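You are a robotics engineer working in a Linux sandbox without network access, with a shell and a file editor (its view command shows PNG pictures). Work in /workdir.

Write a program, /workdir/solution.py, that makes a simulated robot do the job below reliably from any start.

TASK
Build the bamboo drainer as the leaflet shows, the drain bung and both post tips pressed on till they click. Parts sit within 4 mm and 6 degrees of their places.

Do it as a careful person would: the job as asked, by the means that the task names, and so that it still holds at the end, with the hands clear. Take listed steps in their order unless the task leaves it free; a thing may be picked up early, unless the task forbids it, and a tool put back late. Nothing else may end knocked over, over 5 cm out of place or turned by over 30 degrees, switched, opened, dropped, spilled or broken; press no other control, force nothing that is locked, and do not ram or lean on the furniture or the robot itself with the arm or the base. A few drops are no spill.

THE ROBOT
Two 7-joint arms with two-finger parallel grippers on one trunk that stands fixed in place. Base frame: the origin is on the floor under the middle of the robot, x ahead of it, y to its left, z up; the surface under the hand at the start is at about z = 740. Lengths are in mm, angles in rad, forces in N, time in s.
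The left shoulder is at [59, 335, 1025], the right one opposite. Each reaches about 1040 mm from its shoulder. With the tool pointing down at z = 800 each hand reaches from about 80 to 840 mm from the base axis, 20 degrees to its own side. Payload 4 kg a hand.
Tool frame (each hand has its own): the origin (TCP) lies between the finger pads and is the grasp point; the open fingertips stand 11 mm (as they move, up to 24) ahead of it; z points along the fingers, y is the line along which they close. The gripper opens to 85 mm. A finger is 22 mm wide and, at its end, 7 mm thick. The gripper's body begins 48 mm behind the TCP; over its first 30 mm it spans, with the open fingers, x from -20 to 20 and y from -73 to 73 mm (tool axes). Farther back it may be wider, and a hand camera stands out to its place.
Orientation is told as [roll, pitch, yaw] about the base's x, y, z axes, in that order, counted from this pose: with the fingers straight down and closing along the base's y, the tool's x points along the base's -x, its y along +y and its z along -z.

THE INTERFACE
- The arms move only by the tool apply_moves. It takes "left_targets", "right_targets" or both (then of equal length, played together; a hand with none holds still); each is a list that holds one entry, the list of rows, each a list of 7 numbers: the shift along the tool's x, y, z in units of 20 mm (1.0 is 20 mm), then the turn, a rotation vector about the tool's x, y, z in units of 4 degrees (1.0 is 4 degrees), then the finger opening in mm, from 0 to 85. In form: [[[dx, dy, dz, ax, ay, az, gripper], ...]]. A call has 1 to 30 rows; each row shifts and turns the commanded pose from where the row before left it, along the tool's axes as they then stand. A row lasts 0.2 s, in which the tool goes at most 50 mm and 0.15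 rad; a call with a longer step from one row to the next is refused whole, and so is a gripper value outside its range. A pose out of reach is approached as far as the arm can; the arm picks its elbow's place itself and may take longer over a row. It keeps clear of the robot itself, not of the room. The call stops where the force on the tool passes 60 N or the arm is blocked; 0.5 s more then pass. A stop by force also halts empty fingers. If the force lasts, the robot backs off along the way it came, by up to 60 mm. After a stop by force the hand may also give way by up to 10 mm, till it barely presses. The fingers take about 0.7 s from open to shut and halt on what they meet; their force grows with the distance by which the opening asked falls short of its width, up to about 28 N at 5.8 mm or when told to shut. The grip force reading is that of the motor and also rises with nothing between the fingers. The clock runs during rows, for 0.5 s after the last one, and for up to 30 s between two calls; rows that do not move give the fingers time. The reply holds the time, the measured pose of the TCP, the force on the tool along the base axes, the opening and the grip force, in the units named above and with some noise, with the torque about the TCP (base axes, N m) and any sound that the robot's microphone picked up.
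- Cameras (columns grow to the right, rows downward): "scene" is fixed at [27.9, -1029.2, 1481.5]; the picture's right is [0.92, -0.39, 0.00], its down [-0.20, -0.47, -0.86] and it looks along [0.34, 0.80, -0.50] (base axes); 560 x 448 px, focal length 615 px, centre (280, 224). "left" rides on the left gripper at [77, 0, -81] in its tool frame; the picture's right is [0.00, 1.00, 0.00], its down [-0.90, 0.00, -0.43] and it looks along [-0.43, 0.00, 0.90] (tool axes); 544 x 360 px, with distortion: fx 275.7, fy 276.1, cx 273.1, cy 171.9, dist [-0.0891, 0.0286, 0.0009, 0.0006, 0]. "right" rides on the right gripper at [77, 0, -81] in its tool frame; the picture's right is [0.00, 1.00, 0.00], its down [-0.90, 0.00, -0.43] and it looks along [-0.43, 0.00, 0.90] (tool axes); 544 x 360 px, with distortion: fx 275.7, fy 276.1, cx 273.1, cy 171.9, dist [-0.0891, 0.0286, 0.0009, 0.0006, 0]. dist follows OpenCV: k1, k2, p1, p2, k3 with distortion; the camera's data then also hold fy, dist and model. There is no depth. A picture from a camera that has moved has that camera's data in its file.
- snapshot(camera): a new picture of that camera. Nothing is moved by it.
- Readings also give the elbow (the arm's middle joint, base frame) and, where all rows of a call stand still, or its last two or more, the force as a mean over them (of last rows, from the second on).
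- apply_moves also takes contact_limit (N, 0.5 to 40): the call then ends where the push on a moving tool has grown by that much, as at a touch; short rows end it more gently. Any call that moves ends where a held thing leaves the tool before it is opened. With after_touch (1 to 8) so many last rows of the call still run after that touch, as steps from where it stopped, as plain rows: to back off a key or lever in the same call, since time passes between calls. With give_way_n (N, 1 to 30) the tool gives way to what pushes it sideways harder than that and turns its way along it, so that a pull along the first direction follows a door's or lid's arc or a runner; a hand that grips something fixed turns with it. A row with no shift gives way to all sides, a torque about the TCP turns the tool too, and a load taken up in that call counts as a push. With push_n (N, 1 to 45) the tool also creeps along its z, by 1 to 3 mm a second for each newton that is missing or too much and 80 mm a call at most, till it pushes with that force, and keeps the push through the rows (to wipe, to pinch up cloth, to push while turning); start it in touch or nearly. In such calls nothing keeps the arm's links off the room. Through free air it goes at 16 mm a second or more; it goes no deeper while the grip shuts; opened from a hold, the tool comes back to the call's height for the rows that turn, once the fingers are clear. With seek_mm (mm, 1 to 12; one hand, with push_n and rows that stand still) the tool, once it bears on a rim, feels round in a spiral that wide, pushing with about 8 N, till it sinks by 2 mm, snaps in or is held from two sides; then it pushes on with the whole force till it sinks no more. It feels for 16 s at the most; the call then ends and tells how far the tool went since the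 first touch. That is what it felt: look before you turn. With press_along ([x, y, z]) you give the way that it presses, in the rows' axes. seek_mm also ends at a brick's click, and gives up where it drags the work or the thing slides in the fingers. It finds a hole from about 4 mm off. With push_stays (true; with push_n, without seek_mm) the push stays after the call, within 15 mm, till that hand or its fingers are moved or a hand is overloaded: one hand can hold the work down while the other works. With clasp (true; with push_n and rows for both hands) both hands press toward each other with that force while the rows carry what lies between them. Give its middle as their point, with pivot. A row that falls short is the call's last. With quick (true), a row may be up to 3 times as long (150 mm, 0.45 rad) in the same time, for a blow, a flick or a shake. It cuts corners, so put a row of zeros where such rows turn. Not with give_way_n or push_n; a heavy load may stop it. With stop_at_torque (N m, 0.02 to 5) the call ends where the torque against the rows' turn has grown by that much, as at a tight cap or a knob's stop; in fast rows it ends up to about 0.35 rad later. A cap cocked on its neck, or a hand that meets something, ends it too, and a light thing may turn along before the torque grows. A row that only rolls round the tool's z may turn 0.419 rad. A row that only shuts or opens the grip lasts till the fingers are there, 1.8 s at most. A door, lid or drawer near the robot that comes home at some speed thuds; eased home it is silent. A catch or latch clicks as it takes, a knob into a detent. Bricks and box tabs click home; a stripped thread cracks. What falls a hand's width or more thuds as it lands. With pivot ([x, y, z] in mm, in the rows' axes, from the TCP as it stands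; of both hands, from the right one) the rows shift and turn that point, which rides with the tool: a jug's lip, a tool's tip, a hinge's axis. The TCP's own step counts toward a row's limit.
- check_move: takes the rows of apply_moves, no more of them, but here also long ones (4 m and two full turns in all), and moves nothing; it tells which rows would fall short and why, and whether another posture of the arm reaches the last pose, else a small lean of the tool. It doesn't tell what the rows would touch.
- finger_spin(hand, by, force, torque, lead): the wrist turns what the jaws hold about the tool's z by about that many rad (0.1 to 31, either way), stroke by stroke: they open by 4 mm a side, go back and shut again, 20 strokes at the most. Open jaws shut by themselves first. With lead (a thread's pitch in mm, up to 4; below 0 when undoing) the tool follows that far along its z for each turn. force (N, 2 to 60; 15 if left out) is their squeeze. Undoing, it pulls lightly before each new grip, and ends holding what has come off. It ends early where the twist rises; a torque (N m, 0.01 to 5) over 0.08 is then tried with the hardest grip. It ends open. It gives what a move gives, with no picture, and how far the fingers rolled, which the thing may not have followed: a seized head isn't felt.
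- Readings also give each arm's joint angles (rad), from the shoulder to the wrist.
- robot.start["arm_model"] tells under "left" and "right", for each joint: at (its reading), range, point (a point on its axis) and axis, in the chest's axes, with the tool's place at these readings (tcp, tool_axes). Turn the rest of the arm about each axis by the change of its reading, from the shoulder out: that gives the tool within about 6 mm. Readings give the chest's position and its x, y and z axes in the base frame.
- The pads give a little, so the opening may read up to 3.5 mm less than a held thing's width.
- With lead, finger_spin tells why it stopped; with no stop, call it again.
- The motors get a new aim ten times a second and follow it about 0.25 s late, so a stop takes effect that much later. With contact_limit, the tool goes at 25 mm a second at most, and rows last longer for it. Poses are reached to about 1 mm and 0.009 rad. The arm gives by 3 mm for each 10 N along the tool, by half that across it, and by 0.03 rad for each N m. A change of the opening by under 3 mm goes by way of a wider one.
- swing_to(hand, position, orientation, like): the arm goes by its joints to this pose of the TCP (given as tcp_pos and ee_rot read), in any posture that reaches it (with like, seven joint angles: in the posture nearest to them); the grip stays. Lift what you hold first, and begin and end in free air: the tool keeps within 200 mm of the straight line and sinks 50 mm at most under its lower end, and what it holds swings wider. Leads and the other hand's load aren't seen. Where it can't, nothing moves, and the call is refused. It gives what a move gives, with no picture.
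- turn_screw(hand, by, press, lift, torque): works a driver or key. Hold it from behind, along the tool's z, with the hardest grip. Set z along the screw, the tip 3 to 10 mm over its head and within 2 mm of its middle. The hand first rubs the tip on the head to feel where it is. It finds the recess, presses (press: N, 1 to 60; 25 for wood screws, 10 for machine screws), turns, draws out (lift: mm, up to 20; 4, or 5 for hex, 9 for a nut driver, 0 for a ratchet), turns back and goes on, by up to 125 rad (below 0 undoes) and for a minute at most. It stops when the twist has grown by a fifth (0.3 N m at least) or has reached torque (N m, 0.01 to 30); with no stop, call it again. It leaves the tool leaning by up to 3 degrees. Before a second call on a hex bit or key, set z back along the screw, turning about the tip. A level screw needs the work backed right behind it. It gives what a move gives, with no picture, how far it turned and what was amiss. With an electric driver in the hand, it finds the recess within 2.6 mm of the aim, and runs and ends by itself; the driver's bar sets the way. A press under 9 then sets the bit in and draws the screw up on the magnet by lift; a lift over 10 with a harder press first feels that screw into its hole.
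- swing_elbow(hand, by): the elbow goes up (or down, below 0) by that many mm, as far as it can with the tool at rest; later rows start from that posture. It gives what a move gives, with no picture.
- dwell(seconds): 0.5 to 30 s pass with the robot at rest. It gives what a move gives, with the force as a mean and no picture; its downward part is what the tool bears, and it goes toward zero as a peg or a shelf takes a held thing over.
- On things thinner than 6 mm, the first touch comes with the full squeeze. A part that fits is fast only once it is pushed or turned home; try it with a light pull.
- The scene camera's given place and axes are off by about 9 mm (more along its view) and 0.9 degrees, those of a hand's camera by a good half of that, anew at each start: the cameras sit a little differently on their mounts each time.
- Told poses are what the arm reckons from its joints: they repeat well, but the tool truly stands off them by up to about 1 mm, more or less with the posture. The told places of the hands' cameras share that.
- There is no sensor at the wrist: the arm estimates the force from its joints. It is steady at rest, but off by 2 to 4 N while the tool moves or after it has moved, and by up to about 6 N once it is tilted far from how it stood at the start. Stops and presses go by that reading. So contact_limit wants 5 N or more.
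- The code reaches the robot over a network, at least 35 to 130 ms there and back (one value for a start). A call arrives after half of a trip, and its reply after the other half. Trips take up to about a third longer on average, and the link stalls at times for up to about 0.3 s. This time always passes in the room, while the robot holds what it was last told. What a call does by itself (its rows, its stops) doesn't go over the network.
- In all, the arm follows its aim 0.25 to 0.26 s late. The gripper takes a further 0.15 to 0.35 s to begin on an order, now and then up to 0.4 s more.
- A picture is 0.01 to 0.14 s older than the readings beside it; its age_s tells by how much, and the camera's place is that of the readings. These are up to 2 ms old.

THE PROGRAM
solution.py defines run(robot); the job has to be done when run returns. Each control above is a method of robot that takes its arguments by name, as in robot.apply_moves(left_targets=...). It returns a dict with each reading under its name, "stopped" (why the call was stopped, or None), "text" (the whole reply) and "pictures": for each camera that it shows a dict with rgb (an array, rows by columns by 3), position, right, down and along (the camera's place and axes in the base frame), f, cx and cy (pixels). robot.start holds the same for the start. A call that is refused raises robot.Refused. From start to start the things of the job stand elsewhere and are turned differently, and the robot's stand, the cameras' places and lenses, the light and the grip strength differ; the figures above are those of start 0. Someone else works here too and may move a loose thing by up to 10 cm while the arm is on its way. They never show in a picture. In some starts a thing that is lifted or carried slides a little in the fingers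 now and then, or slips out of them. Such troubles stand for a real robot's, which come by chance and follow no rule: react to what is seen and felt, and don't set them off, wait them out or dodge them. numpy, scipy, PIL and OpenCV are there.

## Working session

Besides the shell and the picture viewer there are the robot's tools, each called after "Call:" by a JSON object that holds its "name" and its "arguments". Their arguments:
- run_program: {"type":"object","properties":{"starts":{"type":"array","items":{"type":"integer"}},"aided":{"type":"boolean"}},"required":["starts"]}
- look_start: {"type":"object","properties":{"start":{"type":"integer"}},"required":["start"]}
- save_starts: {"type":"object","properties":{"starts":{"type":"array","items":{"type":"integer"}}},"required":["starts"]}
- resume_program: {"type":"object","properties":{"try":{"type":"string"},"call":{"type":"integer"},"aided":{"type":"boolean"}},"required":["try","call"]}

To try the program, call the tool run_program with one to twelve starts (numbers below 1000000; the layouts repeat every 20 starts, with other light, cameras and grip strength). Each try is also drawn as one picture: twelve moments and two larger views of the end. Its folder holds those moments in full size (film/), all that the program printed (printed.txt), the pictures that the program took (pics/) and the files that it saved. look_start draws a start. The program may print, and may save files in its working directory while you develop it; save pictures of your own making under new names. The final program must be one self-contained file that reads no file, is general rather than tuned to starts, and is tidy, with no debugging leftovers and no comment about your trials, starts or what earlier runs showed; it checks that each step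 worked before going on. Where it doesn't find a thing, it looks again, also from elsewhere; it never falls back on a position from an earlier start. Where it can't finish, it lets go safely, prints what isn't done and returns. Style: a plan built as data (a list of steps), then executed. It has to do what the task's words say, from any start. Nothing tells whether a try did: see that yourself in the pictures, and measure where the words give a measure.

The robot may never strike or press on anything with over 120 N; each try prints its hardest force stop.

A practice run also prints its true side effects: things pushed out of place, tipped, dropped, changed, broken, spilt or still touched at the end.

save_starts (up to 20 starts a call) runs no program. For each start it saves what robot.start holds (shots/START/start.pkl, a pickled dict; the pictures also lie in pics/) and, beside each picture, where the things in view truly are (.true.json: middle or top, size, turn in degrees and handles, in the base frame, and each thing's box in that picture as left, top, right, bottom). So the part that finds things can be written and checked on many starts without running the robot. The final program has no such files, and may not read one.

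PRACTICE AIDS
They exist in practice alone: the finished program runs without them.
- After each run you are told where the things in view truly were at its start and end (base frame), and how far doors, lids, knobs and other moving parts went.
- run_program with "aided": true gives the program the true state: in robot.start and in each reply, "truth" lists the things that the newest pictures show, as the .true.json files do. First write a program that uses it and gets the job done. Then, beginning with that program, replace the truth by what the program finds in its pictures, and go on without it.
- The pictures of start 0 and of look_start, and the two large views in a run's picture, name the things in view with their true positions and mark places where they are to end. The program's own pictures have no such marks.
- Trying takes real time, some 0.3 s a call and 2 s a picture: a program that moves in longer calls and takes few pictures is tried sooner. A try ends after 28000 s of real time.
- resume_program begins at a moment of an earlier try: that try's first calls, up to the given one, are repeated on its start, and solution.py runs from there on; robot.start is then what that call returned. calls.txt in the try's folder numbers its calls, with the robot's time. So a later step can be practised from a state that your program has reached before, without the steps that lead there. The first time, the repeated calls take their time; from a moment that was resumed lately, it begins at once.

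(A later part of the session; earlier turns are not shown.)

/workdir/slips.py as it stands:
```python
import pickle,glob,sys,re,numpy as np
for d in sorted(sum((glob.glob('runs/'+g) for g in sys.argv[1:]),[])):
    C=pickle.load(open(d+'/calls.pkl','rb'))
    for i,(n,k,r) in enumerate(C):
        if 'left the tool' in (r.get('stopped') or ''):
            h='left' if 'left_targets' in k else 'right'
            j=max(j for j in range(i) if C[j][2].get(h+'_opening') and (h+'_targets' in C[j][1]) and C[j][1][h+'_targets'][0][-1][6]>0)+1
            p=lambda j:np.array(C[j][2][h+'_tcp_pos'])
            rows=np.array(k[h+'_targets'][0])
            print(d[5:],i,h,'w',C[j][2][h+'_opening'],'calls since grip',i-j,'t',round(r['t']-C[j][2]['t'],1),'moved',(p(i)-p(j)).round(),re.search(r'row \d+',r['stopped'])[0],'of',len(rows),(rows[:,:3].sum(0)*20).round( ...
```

Call:
{"name": "run_program", "arguments": {"starts": [20,21,22,23,24,25,26,27,28,29,30,33]}}

```text
start 20: the program ran to its end; ended at 732 s after 416 calls; force stops 0; side effects: none; picture: runs/022_start20/film.png
truly, at the start (base frame, mm): drainer base middle [550.0, -83.0, 753.0], turned -88.0 degrees; bamboo rail middle [288.0, 35.0, 751.0], turned -86.0 degrees; bamboo rail middle [372.0, -12.0, 751.0], turned -105.0 degrees; bamboo peg middle [383.0, 218.0, 790.0], turned -82.0 degrees; bamboo peg middle [425.0, 224.0, 790.0], turned -82.0 degrees; bamboo peg middle [467.0, 229.0, 790.0], turned -82.0 degrees; bamboo peg middle [508.0, 235.0, 790.0], turned -82.0 degrees; bamboo peg middle [550.0, 241.0, 790.0], turned -82.0 degrees; bamboo peg middle [389.0, 174.0, 790.0], turned -82.0 degrees; bamboo peg middle [431.0, 180.0, 790.0], turned -82.0 degrees; bamboo peg middle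 [473.0, 186.0, 790.0], turned -82.0 degrees; bamboo peg middle [514.0, 192.0, 790.0], turned -82.0 degrees; bamboo peg middle [556.0, 197.0, 790.0], turned -82.0 degrees; glass post middle [591.0, 247.0, 807.0], turned -82.0 degrees; glass post middle [597.0, 203.0, 807.0], turned -82.0 degrees; cutlery cup middle [625.0, -313.0, 784.0], turned 163.0 degrees
truly, at the end (base frame, mm): drainer base middle [551.0, -86.0, 753.0], turned -87.0 degrees; bamboo rail middle [494.0, -53.0, 756.0], turned -88.0 degrees; bamboo rail middle [605.0, -48.0, 756.0], turned -87.0 degrees; bamboo peg middle [491.0, 26.0, 790.0], turned -57.0 degrees; bamboo peg middle [494.0, -53.0, 790.0], turned -57.0 degrees; bamboo peg middle [498.0, -133.0, 790.0], turned -102.0 degrees; bamboo peg middle [603.0, -8.0, 790.0], turned -59.0 degrees; bamboo peg middle [606.0, -88.0, 790.0], turned -131.0 degrees; bamboo peg middle [493.0, -13.0, 790.0], turned -87.0 degrees; bamboo peg middle [496.0, -93.0, 790.0], turned -58.0 degrees; bamboo peg middle [604.0, -48.0, 790.0], turned -54.0 degrees; bamboo peg middle [608.0, -128.0, 790.0], turned -121.0 degrees; glass post middle [488.0, -197.0, 807.0], turned -178.0 degrees; glass post middle [544.0, -194.0, 807.0], turned -148.0 degrees; cutlery cup middle [612.0, -191.0, 789.0], turned 172.0 degrees; cup divider middle [611.0, -190.0, 803.0], turned -87.0 degrees

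start 21: the program ran to its end; ended at 1017 s after 512 calls; force stops 0; side effects: none; picture: runs/022_start21/film.png
truly, at the start (base frame, mm): drainer base middle [527.0, -48.0, 753.0], turned -90.0 degrees; bamboo rail middle [307.0, 49.0, 751.0], turned -88.0 degrees; bamboo rail middle [368.0, -103.0, 751.0], turned -83.0 degrees; bamboo peg middle [381.0, 234.0, 790.0], turned -97.0 degrees; bamboo peg middle [422.0, 230.0, 790.0], turned -97.0 degrees; bamboo peg middle [464.0, 225.0, 790.0], turned -97.0 degrees; bamboo peg middle [506.0, 220.0, 790.0], turned -97.0 degrees; bamboo peg middle [548.0, 215.0, 790.0], turned -97.0 degrees; bamboo peg middle [376.0, 191.0, 790.0], turned -97.0 degrees; bamboo peg middle [417.0, 186.0, 790.0], turned -97.0 degrees; bamboo peg middle [459.0, 181.0, 790.0], turned -97.0 degrees; bamboo peg middle [501.0, 176.0, 790.0], turned -97.0 degrees; bamboo peg middle [543.0, 172.0, 790.0], turned -97.0 degrees; glass post middle [589.0, 210.0, 807.0], turned -97.0 degrees; glass post middle [584.0, 167.0, 807.0], turned -97.0 degrees; cutlery cup middle [560.0, -247.0, 784.0], turned -98.0 degrees
truly, at the end (base frame, mm): drainer base middle [529.0, -47.0, 753.0], turned -90.0 degrees; bamboo rail middle [475.0, -13.0, 756.0], turned -90.0 degrees; bamboo rail middle [584.0, -13.0, 756.0], turned -90.0 degrees; bamboo peg middle [475.0, 68.0, 790.0], turned -76.0 degrees; bamboo peg middle [475.0, -12.0, 790.0], turned -60.0 degrees; bamboo peg middle [475.0, -92.0, 790.0], turned -104.0 degrees; bamboo peg middle [584.0, 27.0, 790.0], turned -60.0 degrees; bamboo peg middle [584.0, -53.0, 790.0], turned -30.0 degrees; bamboo peg middle [475.0, 28.0, 790.0], turned -90.0 degrees; bamboo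 peg middle [474.0, -52.0, 790.0], turned -61.0 degrees; bamboo peg middle [585.0, 68.0, 790.0], turned -60.0 degrees; bamboo peg middle [584.0, -13.0, 790.0], turned -60.0 degrees; bamboo peg middle [584.0, -93.0, 790.0], turned -104.0 degrees; glass post middle [462.0, -155.0, 807.0], turned -136.0 degrees; glass post middle [517.0, -155.0, 807.0], turned -150.0 degrees; cutlery cup middle [586.0, -155.0, 789.0], turned -86.0 degrees
cup-side rail: the part slipped out of the fingers
divider: the part slipped out of the fingers

start 22: the program ran to its end; ended at 685 s after 410 calls; force stops 0; side effects: none; picture: runs/022_start22/film.png
truly, at the start (base frame, mm): drainer base middle [525.0, -40.0, 753.0], turned -88.0 degrees; bamboo rail middle [286.0, -148.0, 751.0], turned -92.0 degrees; bamboo rail middle [340.0, -79.0, 751.0], turned -95.0 degrees; bamboo peg middle [404.0, 205.0, 790.0], turned -87.0 degrees; bamboo peg middle [446.0, 207.0, 790.0], turned -87.0 degrees; bamboo peg middle [488.0, 210.0, 790.0], turned -87.0 degrees; bamboo peg middle [530.0, 212.0, 790.0], turned -87.0 degrees; bamboo peg middle [572.0, 215.0, 790.0], turned -87.0 degrees; bamboo peg middle [407.0, 161.0, 790.0], turned -87.0 degrees; bamboo peg middle [449.0, 163.0, 790.0], turned -87.0 degrees; bamboo peg middle [491.0, 166.0, 790.0], turned -87.0 degrees; bamboo peg middle [532.0, 168.0, 790.0], turned -87.0 degrees; bamboo peg middle [574.0, 171.0, 790.0], turned -87.0 degrees; glass post middle [614.0, 217.0, 807.0], turned -87.0 degrees; glass post middle [616.0, 173.0, 807.0], turned -87.0 degrees; cutlery cup middle [576.0, -315.0, 784.0], turned 35.0 degrees
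truly, at the end (base frame, mm): drainer base middle [525.0, -40.0, 753.0], turned -88.0 degrees; bamboo rail middle [579.0, -2.0, 756.0], turned -87.0 degrees; bamboo rail middle [468.0, -6.0, 756.0], turned -88.0 degrees; bamboo peg middle [465.0, 74.0, 790.0], turned -58.0 degrees; bamboo peg middle [468.0, -7.0, 790.0], turned -58.0 degrees; bamboo peg middle [471.0, -87.0, 790.0], turned -102.0 degrees; bamboo peg middle [577.0, 37.0, 790.0], turned -58.0 degrees; bamboo peg middle [580.0, -43.0, 790.0], turned -28.0 degrees; bamboo peg middle [467.0, 34.0, 790.0], turned -89.0 degrees; bamboo peg middle [470.0, -47.0, 790.0], turned -58.0 degrees; bamboo peg middle [575.0, 78.0, 790.0], turned -58.0 degrees; bamboo peg middle [578.0, -3.0, 790.0], turned -57.0 degrees; bamboo peg middle [582.0, -83.0, 790.0], turned -102.0 degrees; glass post middle [461.0, -150.0, 807.0], turned -118.0 degrees; glass post middle [517.0, -148.0, 807.0], turned -134.0 degrees; cutlery cup middle [585.0, -145.0, 789.0], turned 52.0 degrees

start 23: the program ran to its end; ended at 707 s after 409 calls; force stops 0; side effects: none; picture: runs/022_start23/film.png
truly, at the start (base frame, mm): drainer base middle [495.0, 0.0, 753.0], turned -85.0 degrees; bamboo rail middle [265.0, 51.0, 751.0], turned -90.0 degrees; bamboo rail middle [339.0, -23.0, 751.0], turned -81.0 degrees; bamboo peg middle [266.0, 257.0, 790.0], turned -87.0 degrees; bamboo peg middle [308.0, 259.0, 790.0], turned -87.0 degrees; bamboo peg middle [350.0, 261.0, 790.0], turned -87.0 degrees; bamboo peg middle [391.0, 263.0, 790.0], turned -87.0 degrees; bamboo peg middle [433.0, 265.0, 790.0], turned -87.0 degrees; bamboo peg middle [268.0, 213.0, 790.0], turned -87.0 degrees; bamboo peg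 middle [310.0, 215.0, 790.0], turned -87.0 degrees; bamboo peg middle [352.0, 217.0, 790.0], turned -87.0 degrees; bamboo peg middle [394.0, 219.0, 790.0], turned -87.0 degrees; bamboo peg middle [436.0, 221.0, 790.0], turned -87.0 degrees; glass post middle [475.0, 267.0, 807.0], turned -87.0 degrees; glass post middle [478.0, 223.0, 807.0], turned -87.0 degrees; cutlery cup middle [523.0, -255.0, 784.0], turned -159.0 degrees
truly, at the end (base frame, mm): drainer base middle [496.0, -1.0, 753.0], turned -85.0 degrees; bamboo rail middle [547.0, 38.0, 756.0], turned -85.0 degrees; bamboo rail middle [438.0, 29.0, 756.0], turned -86.0 degrees; bamboo peg middle [432.0, 109.0, 790.0], turned -26.0 degrees; bamboo peg middle [438.0, 29.0, 790.0], turned -56.0 degrees; bamboo peg middle [444.0, -50.0, 790.0], turned -100.0 degrees; bamboo peg middle [544.0, 78.0, 790.0], turned -56.0 degrees; bamboo peg middle [551.0, -2.0, 790.0], turned -26.0 degrees; bamboo peg middle [434.0, 69.0, 790.0], turned -39.0 degrees; bamboo peg middle [441.0, -10.0, 790.0], turned -55.0 degrees; bamboo peg middle [541.0, 118.0, 790.0], turned -55.0 degrees; bamboo peg middle [547.0, 38.0, 790.0], turned -56.0 degrees; bamboo peg middle [554.0, -41.0, 790.0], turned -70.0 degrees; glass post middle [437.0, -114.0, 807.0], turned -130.0 degrees; glass post middle [492.0, -109.0, 807.0], turned -131.0 degrees; cutlery cup middle [561.0, -103.0, 789.0], turned -143.0 degrees

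start 24: the program ran to its end; ended at 660 s after 398 calls; force stops 0; side effects: none; picture: runs/022_start24/film.png
truly, at the start (base frame, mm): drainer base middle [541.0, 56.0, 753.0], turned -91.0 degrees; bamboo rail middle [355.0, 36.0, 751.0], turned -89.0 degrees; bamboo rail middle [473.0, 348.0, 751.0], turned 2.0 degrees; bamboo peg middle [465.0, 293.0, 790.0], turned -91.0 degrees; bamboo peg middle [507.0, 293.0, 790.0], turned -91.0 degrees; bamboo peg middle [549.0, 292.0, 790.0], turned -91.0 degrees; bamboo peg middle [591.0, 291.0, 790.0], turned -91.0 degrees; bamboo peg middle [633.0, 290.0, 790.0], turned -91.0 degrees; bamboo peg middle [464.0, 249.0, 790.0], turned -91.0 degrees; bamboo peg middle [506.0, 249.0, 790.0], turned -91.0 degrees; bamboo peg middle [548.0, 248.0, 790.0], turned -91.0 degrees; bamboo peg middle [590.0, 247.0, 790.0], turned -91.0 degrees; bamboo peg middle [632.0, 246.0, 790.0], turned -91.0 degrees; glass post middle [675.0, 289.0, 807.0], turned -91.0 degrees; glass post middle [674.0, 245.0, 807.0], turned -91.0 degrees; cutlery cup middle [665.0, -172.0, 784.0], turned -134.0 degrees
truly, at the end (base frame, mm): drainer base middle [541.0, 56.0, 753.0], turned -91.0 degrees; bamboo rail middle [597.0, 89.0, 756.0], turned -91.0 degrees; bamboo rail middle [487.0, 92.0, 756.0], turned -90.0 degrees; bamboo peg middle [487.0, 172.0, 790.0], turned -90.0 degrees; bamboo peg middle [487.0, 92.0, 790.0], turned -61.0 degrees; bamboo peg middle [486.0, 12.0, 790.0], turned -91.0 degrees; bamboo peg middle [598.0, 129.0, 790.0], turned -60.0 degrees; bamboo peg middle [597.0, 50.0, 790.0], turned -31.0 degrees; bamboo peg middle [487.0, 132.0, 790.0], turned -90.0 degrees; bamboo peg middle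 [487.0, 52.0, 790.0], turned -61.0 degrees; bamboo peg middle [599.0, 169.0, 790.0], turned -61.0 degrees; bamboo peg middle [597.0, 90.0, 790.0], turned -61.0 degrees; bamboo peg middle [596.0, 10.0, 790.0], turned -60.0 degrees; glass post middle [472.0, -52.0, 807.0], turned -136.0 degrees; glass post middle [528.0, -52.0, 807.0], turned -136.0 degrees; cutlery cup middle [596.0, -53.0, 789.0], turned -118.0 degrees

start 25: the program ran to its end; ended at 731 s after 426 calls; force stops 0; side effects: none; picture: runs/022_start25/film.png
truly, at the start (base frame, mm): drainer base middle [553.0, -18.0, 753.0], turned -90.0 degrees; bamboo rail middle [361.0, 84.0, 751.0], turned -78.0 degrees; bamboo rail middle [423.0, -5.0, 751.0], turned -90.0 degrees; bamboo peg middle [366.0, 284.0, 790.0], turned -94.0 degrees; bamboo peg middle [407.0, 282.0, 790.0], turned -94.0 degrees; bamboo peg middle [449.0, 279.0, 790.0], turned -94.0 degrees; bamboo peg middle [491.0, 277.0, 790.0], turned -94.0 degrees; bamboo peg middle [533.0, 274.0, 790.0], turned -94.0 degrees; bamboo peg middle [363.0, 240.0, 790.0], turned -94.0 degrees; bamboo peg middle [405.0, 238.0, 790.0], turned -94.0 degrees; bamboo peg middle [447.0, 235.0, 790.0], turned -94.0 degrees; bamboo peg middle [489.0, 233.0, 790.0], turned -94.0 degrees; bamboo peg middle [530.0, 230.0, 790.0], turned -94.0 degrees; glass post middle [575.0, 271.0, 807.0], turned -94.0 degrees; glass post middle [572.0, 227.0, 807.0], turned -94.0 degrees; cutlery cup middle [778.0, -214.0, 784.0], turned 145.0 degrees
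truly, at the end (base frame, mm): drainer base middle [553.0, -19.0, 753.0], turned -90.0 degrees; bamboo rail middle [607.0, 16.0, 756.0], turned -90.0 degrees; bamboo rail middle [498.0, 16.0, 756.0], turned -90.0 degrees; bamboo peg middle [497.0, 96.0, 790.0], turned -89.0 degrees; bamboo peg middle [497.0, 16.0, 790.0], turned -59.0 degrees; bamboo peg middle [498.0, -64.0, 790.0], turned -104.0 degrees; bamboo peg middle [607.0, 56.0, 790.0], turned -59.0 degrees; bamboo peg middle [607.0, -24.0, 790.0], turned -45.0 degrees; bamboo peg middle [497.0, 56.0, 790.0], turned -89.0 degrees; bamboo peg middle [498.0, -24.0, 790.0], turned -59.0 degrees; bamboo peg middle [608.0, 97.0, 790.0], turned -60.0 degrees; bamboo peg middle [607.0, 16.0, 790.0], turned -60.0 degrees; bamboo peg middle [607.0, -64.0, 790.0], turned -105.0 degrees; glass post middle [485.0, -127.0, 807.0], turned -135.0 degrees; glass post middle [541.0, -127.0, 807.0], turned -137.0 degrees; cutlery cup middle [609.0, -126.0, 789.0], turned 112.0 degrees

start 26: the program ran to its end; ended at 713 s after 410 calls; force stops 0; side effects: none; picture: runs/022_start26/film.png
truly, at the start (base frame, mm): drainer base middle [478.0, 1.0, 753.0], turned -88.0 degrees; bamboo rail middle [256.0, 0.0, 751.0], turned -86.0 degrees; bamboo rail middle [320.0, 53.0, 751.0], turned -100.0 degrees; bamboo peg middle [320.0, 241.0, 790.0], turned -86.0 degrees; bamboo peg middle [362.0, 244.0, 790.0], turned -86.0 degrees; bamboo peg middle [404.0, 247.0, 790.0], turned -86.0 degrees; bamboo peg middle [446.0, 250.0, 790.0], turned -86.0 degrees; bamboo peg middle [488.0, 253.0, 790.0], turned -86.0 degrees; bamboo peg middle [323.0, 197.0, 790.0], turned -86.0 degrees; bamboo peg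 middle [365.0, 200.0, 790.0], turned -86.0 degrees; bamboo peg middle [407.0, 203.0, 790.0], turned -86.0 degrees; bamboo peg middle [449.0, 206.0, 790.0], turned -86.0 degrees; bamboo peg middle [491.0, 209.0, 790.0], turned -86.0 degrees; glass post middle [530.0, 256.0, 807.0], turned -86.0 degrees; glass post middle [533.0, 212.0, 807.0], turned -86.0 degrees; cutlery cup middle [534.0, -226.0, 784.0], turned -88.0 degrees
truly, at the end (base frame, mm): drainer base middle [478.0, 2.0, 753.0], turned -88.0 degrees; bamboo rail middle [532.0, 40.0, 756.0], turned -88.0 degrees; bamboo rail middle [422.0, 35.0, 756.0], turned -87.0 degrees; bamboo peg middle [418.0, 115.0, 790.0], turned -58.0 degrees; bamboo peg middle [421.0, 35.0, 790.0], turned -58.0 degrees; bamboo peg middle [425.0, -45.0, 790.0], turned -106.0 degrees; bamboo peg middle [530.0, 79.0, 790.0], turned -58.0 degrees; bamboo peg middle [533.0, 0.0, 790.0], turned -28.0 degrees; bamboo peg middle [420.0, 75.0, 790.0], turned -88.0 degrees; bamboo peg middle [423.0, -5.0, 790.0], turned -58.0 degrees; bamboo peg middle [529.0, 119.0, 790.0], turned -58.0 degrees; bamboo peg middle [532.0, 40.0, 790.0], turned -58.0 degrees; bamboo peg middle [535.0, -40.0, 790.0], turned -96.0 degrees; glass post middle [414.0, -108.0, 807.0], turned -146.0 degrees; glass post middle [470.0, -106.0, 807.0], turned -133.0 degrees; cutlery cup middle [538.0, -103.0, 789.0], turned -65.0 degrees

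start 27: the program ran to its end; ended at 725 s after 429 calls; force stops 0; side effects: none; picture: runs/022_start27/film.png
truly, at the start (base frame, mm): drainer base middle [479.0, -64.0, 753.0], turned -90.0 degrees; bamboo rail middle [252.0, -56.0, 751.0], turned -83.0 degrees; bamboo rail middle [330.0, -39.0, 751.0], turned -100.0 degrees; bamboo peg middle [261.0, 236.0, 790.0], turned -104.0 degrees; bamboo peg middle [302.0, 226.0, 790.0], turned -104.0 degrees; bamboo peg middle [343.0, 216.0, 790.0], turned -104.0 degrees; bamboo peg middle [384.0, 206.0, 790.0], turned -104.0 degrees; bamboo peg middle [425.0, 197.0, 790.0], turned -104.0 degrees; bamboo peg middle [251.0, 193.0, 790.0], turned -104.0 degrees; bamboo peg middle [292.0, 183.0, 790.0], turned -104.0 degrees; bamboo peg middle [333.0, 174.0, 790.0], turned -104.0 degrees; bamboo peg middle [374.0, 164.0, 790.0], turned -104.0 degrees; bamboo peg middle [414.0, 154.0, 790.0], turned -104.0 degrees; glass post middle [466.0, 187.0, 807.0], turned -104.0 degrees; glass post middle [455.0, 144.0, 807.0], turned -104.0 degrees; cutlery cup middle [566.0, -286.0, 784.0], turned 52.0 degrees
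truly, at the end (base frame, mm): drainer base middle [480.0, -65.0, 753.0], turned -90.0 degrees; bamboo rail middle [534.0, -30.0, 756.0], turned -89.0 degrees; bamboo rail middle [424.0, -31.0, 756.0], turned -90.0 degrees; bamboo peg middle [423.0, 50.0, 790.0], turned -60.0 degrees; bamboo peg middle [424.0, -30.0, 790.0], turned -61.0 degrees; bamboo peg middle [424.0, -111.0, 790.0], turned -107.0 degrees; bamboo peg middle [534.0, 10.0, 790.0], turned -60.0 degrees; bamboo peg middle [534.0, -70.0, 790.0], turned -149.0 degrees; bamboo peg middle [424.0, 9.0, 790.0], turned -150.0 degrees; bamboo peg middle [424.0, -71.0, 790.0], turned -63.0 degrees; bamboo peg middle [534.0, 50.0, 790.0], turned -60.0 degrees; bamboo peg middle [534.0, -30.0, 790.0], turned -149.0 degrees; bamboo peg middle [535.0, -110.0, 790.0], turned -120.0 degrees; glass post middle [412.0, -173.0, 807.0], turned -150.0 degrees; glass post middle [468.0, -173.0, 807.0], turned -134.0 degrees; cutlery cup middle [536.0, -172.0, 789.0], turned 57.0 degrees

start 28: the program ran to its end; ended at 799 s after 435 calls; force stops 0; side effects: none; picture: runs/022_start28/film.png
truly, at the start (base frame, mm): drainer base middle [533.0, 89.0, 753.0], turned -91.0 degrees; bamboo rail middle [319.0, 111.0, 751.0], turned -88.0 degrees; bamboo rail middle [366.0, 103.0, 751.0], turned -89.0 degrees; bamboo peg middle [314.0, 325.0, 790.0], turned -73.0 degrees; bamboo peg middle [354.0, 338.0, 790.0], turned -73.0 degrees; bamboo peg middle [394.0, 350.0, 790.0], turned -73.0 degrees; bamboo peg middle [434.0, 362.0, 790.0], turned -73.0 degrees; bamboo peg middle [474.0, 374.0, 790.0], turned -73.0 degrees; bamboo peg middle [326.0, 283.0, 790.0], turned -73.0 degrees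; bamboo peg middle [367.0, 295.0, 790.0], turned -73.0 degrees; bamboo peg middle [407.0, 308.0, 790.0], turned -73.0 degrees; bamboo peg middle [447.0, 320.0, 790.0], turned -73.0 degrees; bamboo peg middle [487.0, 332.0, 790.0], turned -73.0 degrees; glass post middle [514.0, 386.0, 807.0], turned -73.0 degrees; glass post middle [527.0, 344.0, 807.0], turned -73.0 degrees; cutlery cup middle [548.0, -158.0, 784.0], turned 28.0 degrees
truly, at the end (base frame, mm): drainer base middle [537.0, 93.0, 753.0], turned -92.0 degrees; bamboo rail middle [593.0, 127.0, 756.0], turned -92.0 degrees; bamboo rail middle [483.0, 131.0, 756.0], turned -92.0 degrees; bamboo peg middle [485.0, 211.0, 790.0], turned -78.0 degrees; bamboo peg middle [483.0, 130.0, 790.0], turned -63.0 degrees; bamboo peg middle [481.0, 50.0, 790.0], turned -93.0 degrees; bamboo peg middle [595.0, 167.0, 790.0], turned -48.0 degrees; bamboo peg middle [484.0, 170.0, 790.0], turned -92.0 degrees; bamboo peg middle [482.0, 90.0, 790.0], turned -63.0 degrees; bamboo peg middle [596.0, 207.0, 790.0], turned -62.0 degrees; bamboo peg middle [594.0, 127.0, 790.0], turned -62.0 degrees; bamboo peg middle [591.0, 47.0, 790.0], turned -61.0 degrees; glass post middle [465.0, -13.0, 807.0], turned -122.0 degrees; glass post middle [521.0, -14.0, 807.0], turned -123.0 degrees; cutlery cup middle [590.0, -16.0, 789.0], turned 42.0 degrees; cup divider middle [590.0, -15.0, 803.0], turned 88.0 degrees

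start 29: the program ran to its end; ended at 721 s after 423 calls; force stops 0; side effects: none; picture: runs/022_start29/film.png
truly, at the start (base frame, mm): drainer base middle [501.0, 8.0, 753.0], turned -92.0 degrees; bamboo rail middle [260.0, 44.0, 751.0], turned 88.0 degrees; bamboo rail middle [326.0, 52.0, 751.0], turned -83.0 degrees; bamboo peg middle [303.0, 261.0, 790.0], turned -84.0 degrees; bamboo peg middle [345.0, 266.0, 790.0], turned -84.0 degrees; bamboo peg middle [387.0, 270.0, 790.0], turned -84.0 degrees; bamboo peg middle [429.0, 275.0, 790.0], turned -84.0 degrees; bamboo peg middle [470.0, 279.0, 790.0], turned -84.0 degrees; bamboo peg middle [308.0, 218.0, 790.0], turned -84.0 degrees; bamboo peg middle [350.0, 222.0, 790.0], turned -84.0 degrees; bamboo peg middle [391.0, 227.0, 790.0], turned -84.0 degrees; bamboo peg middle [433.0, 231.0, 790.0], turned -84.0 degrees; bamboo peg middle [475.0, 235.0, 790.0], turned -84.0 degrees; glass post middle [512.0, 284.0, 807.0], turned -84.0 degrees; glass post middle [517.0, 240.0, 807.0], turned -84.0 degrees; cutlery cup middle [444.0, -196.0, 784.0], turned -5.0 degrees
truly, at the end (base frame, mm): drainer base middle [500.0, 8.0, 753.0], turned -93.0 degrees; bamboo rail middle [556.0, 40.0, 756.0], turned 88.0 degrees; bamboo rail middle [446.0, 46.0, 756.0], turned -92.0 degrees; bamboo peg middle [449.0, 126.0, 790.0], turned -63.0 degrees; bamboo peg middle [447.0, 46.0, 790.0], turned -63.0 degrees; bamboo peg middle [443.0, -34.0, 790.0], turned -107.0 degrees; bamboo peg middle [557.0, 80.0, 790.0], turned -62.0 degrees; bamboo peg middle [554.0, 0.0, 790.0], turned -32.0 degrees; bamboo peg middle [448.0, 86.0, 790.0], turned -92.0 degrees; bamboo peg middle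 [445.0, 6.0, 790.0], turned -63.0 degrees; bamboo peg middle [559.0, 120.0, 790.0], turned -62.0 degrees; bamboo peg middle [556.0, 40.0, 790.0], turned -62.0 degrees; bamboo peg middle [553.0, -40.0, 790.0], turned -61.0 degrees; glass post middle [427.0, -97.0, 807.0], turned -123.0 degrees; glass post middle [483.0, -100.0, 807.0], turned -136.0 degrees; cutlery cup middle [550.0, -102.0, 789.0], turned 6.0 degrees

start 30: the program ran to its end; ended at 1039 s after 439 calls; force stops 0; side effects: none; picture: runs/022_start30/film.png
truly, at the start (base frame, mm): drainer base middle [526.0, -111.0, 753.0], turned -99.0 degrees; bamboo rail middle [302.0, -18.0, 751.0], turned -101.0 degrees; bamboo rail middle [367.0, -148.0, 751.0], turned -86.0 degrees; bamboo peg middle [335.0, 174.0, 790.0], turned -87.0 degrees; bamboo peg middle [377.0, 176.0, 790.0], turned -87.0 degrees; bamboo peg middle [419.0, 178.0, 790.0], turned -87.0 degrees; bamboo peg middle [461.0, 180.0, 790.0], turned -87.0 degrees; bamboo peg middle [503.0, 182.0, 790.0], turned -87.0 degrees; bamboo peg middle [337.0, 130.0, 790.0], turned -87.0 degrees; bamboo peg middle [379.0, 132.0, 790.0], turned -87.0 degrees; bamboo peg middle [421.0, 134.0, 790.0], turned -87.0 degrees; bamboo peg middle [463.0, 136.0, 790.0], turned -87.0 degrees; bamboo peg middle [505.0, 138.0, 790.0], turned -87.0 degrees; glass post middle [545.0, 184.0, 807.0], turned -87.0 degrees; glass post middle [547.0, 140.0, 807.0], turned -87.0 degrees; cutlery cup middle [600.0, -361.0, 784.0], turned 127.0 degrees
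truly, at the end (base frame, mm): drainer base middle [528.0, -111.0, 753.0], turned -99.0 degrees; bamboo rail middle [479.0, -68.0, 756.0], turned -99.0 degrees; bamboo rail middle [587.0, -84.0, 756.0], turned -98.0 degrees; bamboo peg middle [335.0, 174.0, 790.0], turned -87.0 degrees; bamboo peg middle [478.0, -68.0, 790.0], turned -158.0 degrees; bamboo peg middle [466.0, -147.0, 790.0], turned -113.0 degrees; bamboo peg middle [593.0, -44.0, 790.0], turned -146.0 degrees; bamboo peg middle [581.0, -124.0, 790.0], turned -134.0 degrees; bamboo peg middle [472.0, -108.0, 790.0], turned -158.0 degrees; bamboo peg middle [598.0, -4.0, 790.0], turned -137.0 degrees; bamboo peg middle [587.0, -84.0, 790.0], turned -156.0 degrees; bamboo peg middle [576.0, -163.0, 790.0], turned -132.0 degrees; glass post middle [545.0, 184.0, 807.0], turned -87.0 degrees; glass post middle [547.0, 140.0, 807.0], turned -87.0 degrees; cutlery cup middle [600.0, -361.0, 784.0], turned 127.0 degrees; cup divider middle [290.0, -347.0, 794.0], turned -130.0 degrees
peg 4 of the other rail: the part slipped out of the fingers
peg 4 of the other rail: the peg was not found again
peg 4 of the other rail: the peg was not found again
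Stopped: the peg 4 of the other rail could not be fitted. Not done: peg 4 of the other rail, peg 5 of the other rail, cup, divider, post 1, post 2, tip of post 1, tip of post 2.

start 33: the program ran to its end; ended at 783 s after 437 calls; force stops 0; side effects: none; picture: runs/022_start33/film.png
truly, at the start (base frame, mm): drainer base middle [488.0, 106.0, 753.0], turned -86.0 degrees; bamboo rail middle [243.0, 220.0, 751.0], turned -98.0 degrees; bamboo rail middle [322.0, -8.0, 751.0], turned -84.0 degrees; bamboo peg middle [355.0, 347.0, 790.0], turned -84.0 degrees; bamboo peg middle [397.0, 351.0, 790.0], turned -84.0 degrees; bamboo peg middle [439.0, 355.0, 790.0], turned -84.0 degrees; bamboo peg middle [481.0, 360.0, 790.0], turned -84.0 degrees; bamboo peg middle [522.0, 364.0, 790.0], turned -84.0 degrees; bamboo peg middle [360.0, 303.0, 790.0], turned -84.0 degrees; bamboo peg middle [401.0, 307.0, 790.0], turned -84.0 degrees; bamboo peg middle [443.0, 312.0, 790.0], turned -84.0 degrees; bamboo peg middle [485.0, 316.0, 790.0], turned -84.0 degrees; bamboo peg middle [527.0, 320.0, 790.0], turned -84.0 degrees; glass post middle [564.0, 368.0, 807.0], turned -84.0 degrees; glass post middle [569.0, 324.0, 807.0], turned -84.0 degrees; cutlery cup middle [597.0, -147.0, 784.0], turned 55.0 degrees
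truly, at the end (base frame, mm): drainer base middle [487.0, 106.0, 753.0], turned -86.0 degrees; bamboo rail middle [539.0, 144.0, 756.0], turned -86.0 degrees; bamboo rail middle [430.0, 137.0, 756.0], turned -87.0 degrees; bamboo peg middle [425.0, 216.0, 790.0], turned -86.0 degrees; bamboo peg middle [429.0, 137.0, 790.0], turned -57.0 degrees; bamboo peg middle [434.0, 57.0, 790.0], turned -98.0 degrees; bamboo peg middle [537.0, 184.0, 790.0], turned -59.0 degrees; bamboo peg middle [542.0, 104.0, 790.0], turned 151.0 degrees; bamboo peg middle [427.0, 177.0, 790.0], turned -87.0 degrees; bamboo peg middle [432.0, 97.0, 790.0], turned -56.0 degrees; bamboo peg middle [534.0, 223.0, 790.0], turned -57.0 degrees; bamboo peg middle [540.0, 144.0, 790.0], turned -57.0 degrees; bamboo peg middle [545.0, 64.0, 790.0], turned -56.0 degrees; glass post middle [425.0, -6.0, 807.0], turned -131.0 degrees; glass post middle [481.0, -3.0, 807.0], turned -129.0 degrees; cutlery cup middle [549.0, 2.0, 789.0], turned 74.0 degrees
```

```bash
cd /workdir && ls && wc -l src/*.py && python slips.py '022*' && python rep2.py '022_start30' 400
```

```text
__pycache__
ba.py
build.py
calls.py
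devlog.py
drop.py
ed.py
lg
lib0.py
marg.py
off.py
pics
q.py
rep.py
rep2.py
runs
shots
slips.py
solution.py
src
start0
t_cal.py
t_dims.py
t_dims2.py
t_find.py
t_find2.py
t_find3.py
t_held.py
t_held2.py
t_loc.py
t_par.py
t_plan.py
t_turn.py
tmp
util.py
  118 src/a_geom.py
  121 src/b_kit.py
  259 src/c_view.py
  324 src/d_find.py
  164 src/e_arm.py
  172 src/f_plan.py
  562 src/g_job.py
 1720 total
022_start21 70 right w 24.0 calls since grip 3 t 3.4 moved [  2.   1. 131.] row 2 of 6 [ 76. 218.   0.]
022_start21 347 right w 14.8 calls since grip 2 t 2.3 moved [ 1.  1. 44.] row 2 of 3 [  0.   0. -90.]
022_start30 272 right w 12.0 calls since grip 3 t 5.2 moved [ 135. -144.  121.] row 9 of 9 [-194.  -63.   -2.]
022_start30
   peg 4o: 272!part slipped out of the fingers 273Spe (79d 0.27) SWING (45d 0.0) (90d 0.36) 350!peg was not found again 352Spe (46d 0.24) (89d 0.36) (88d 0.43) (87d 0.21) 436!peg was not found again
```

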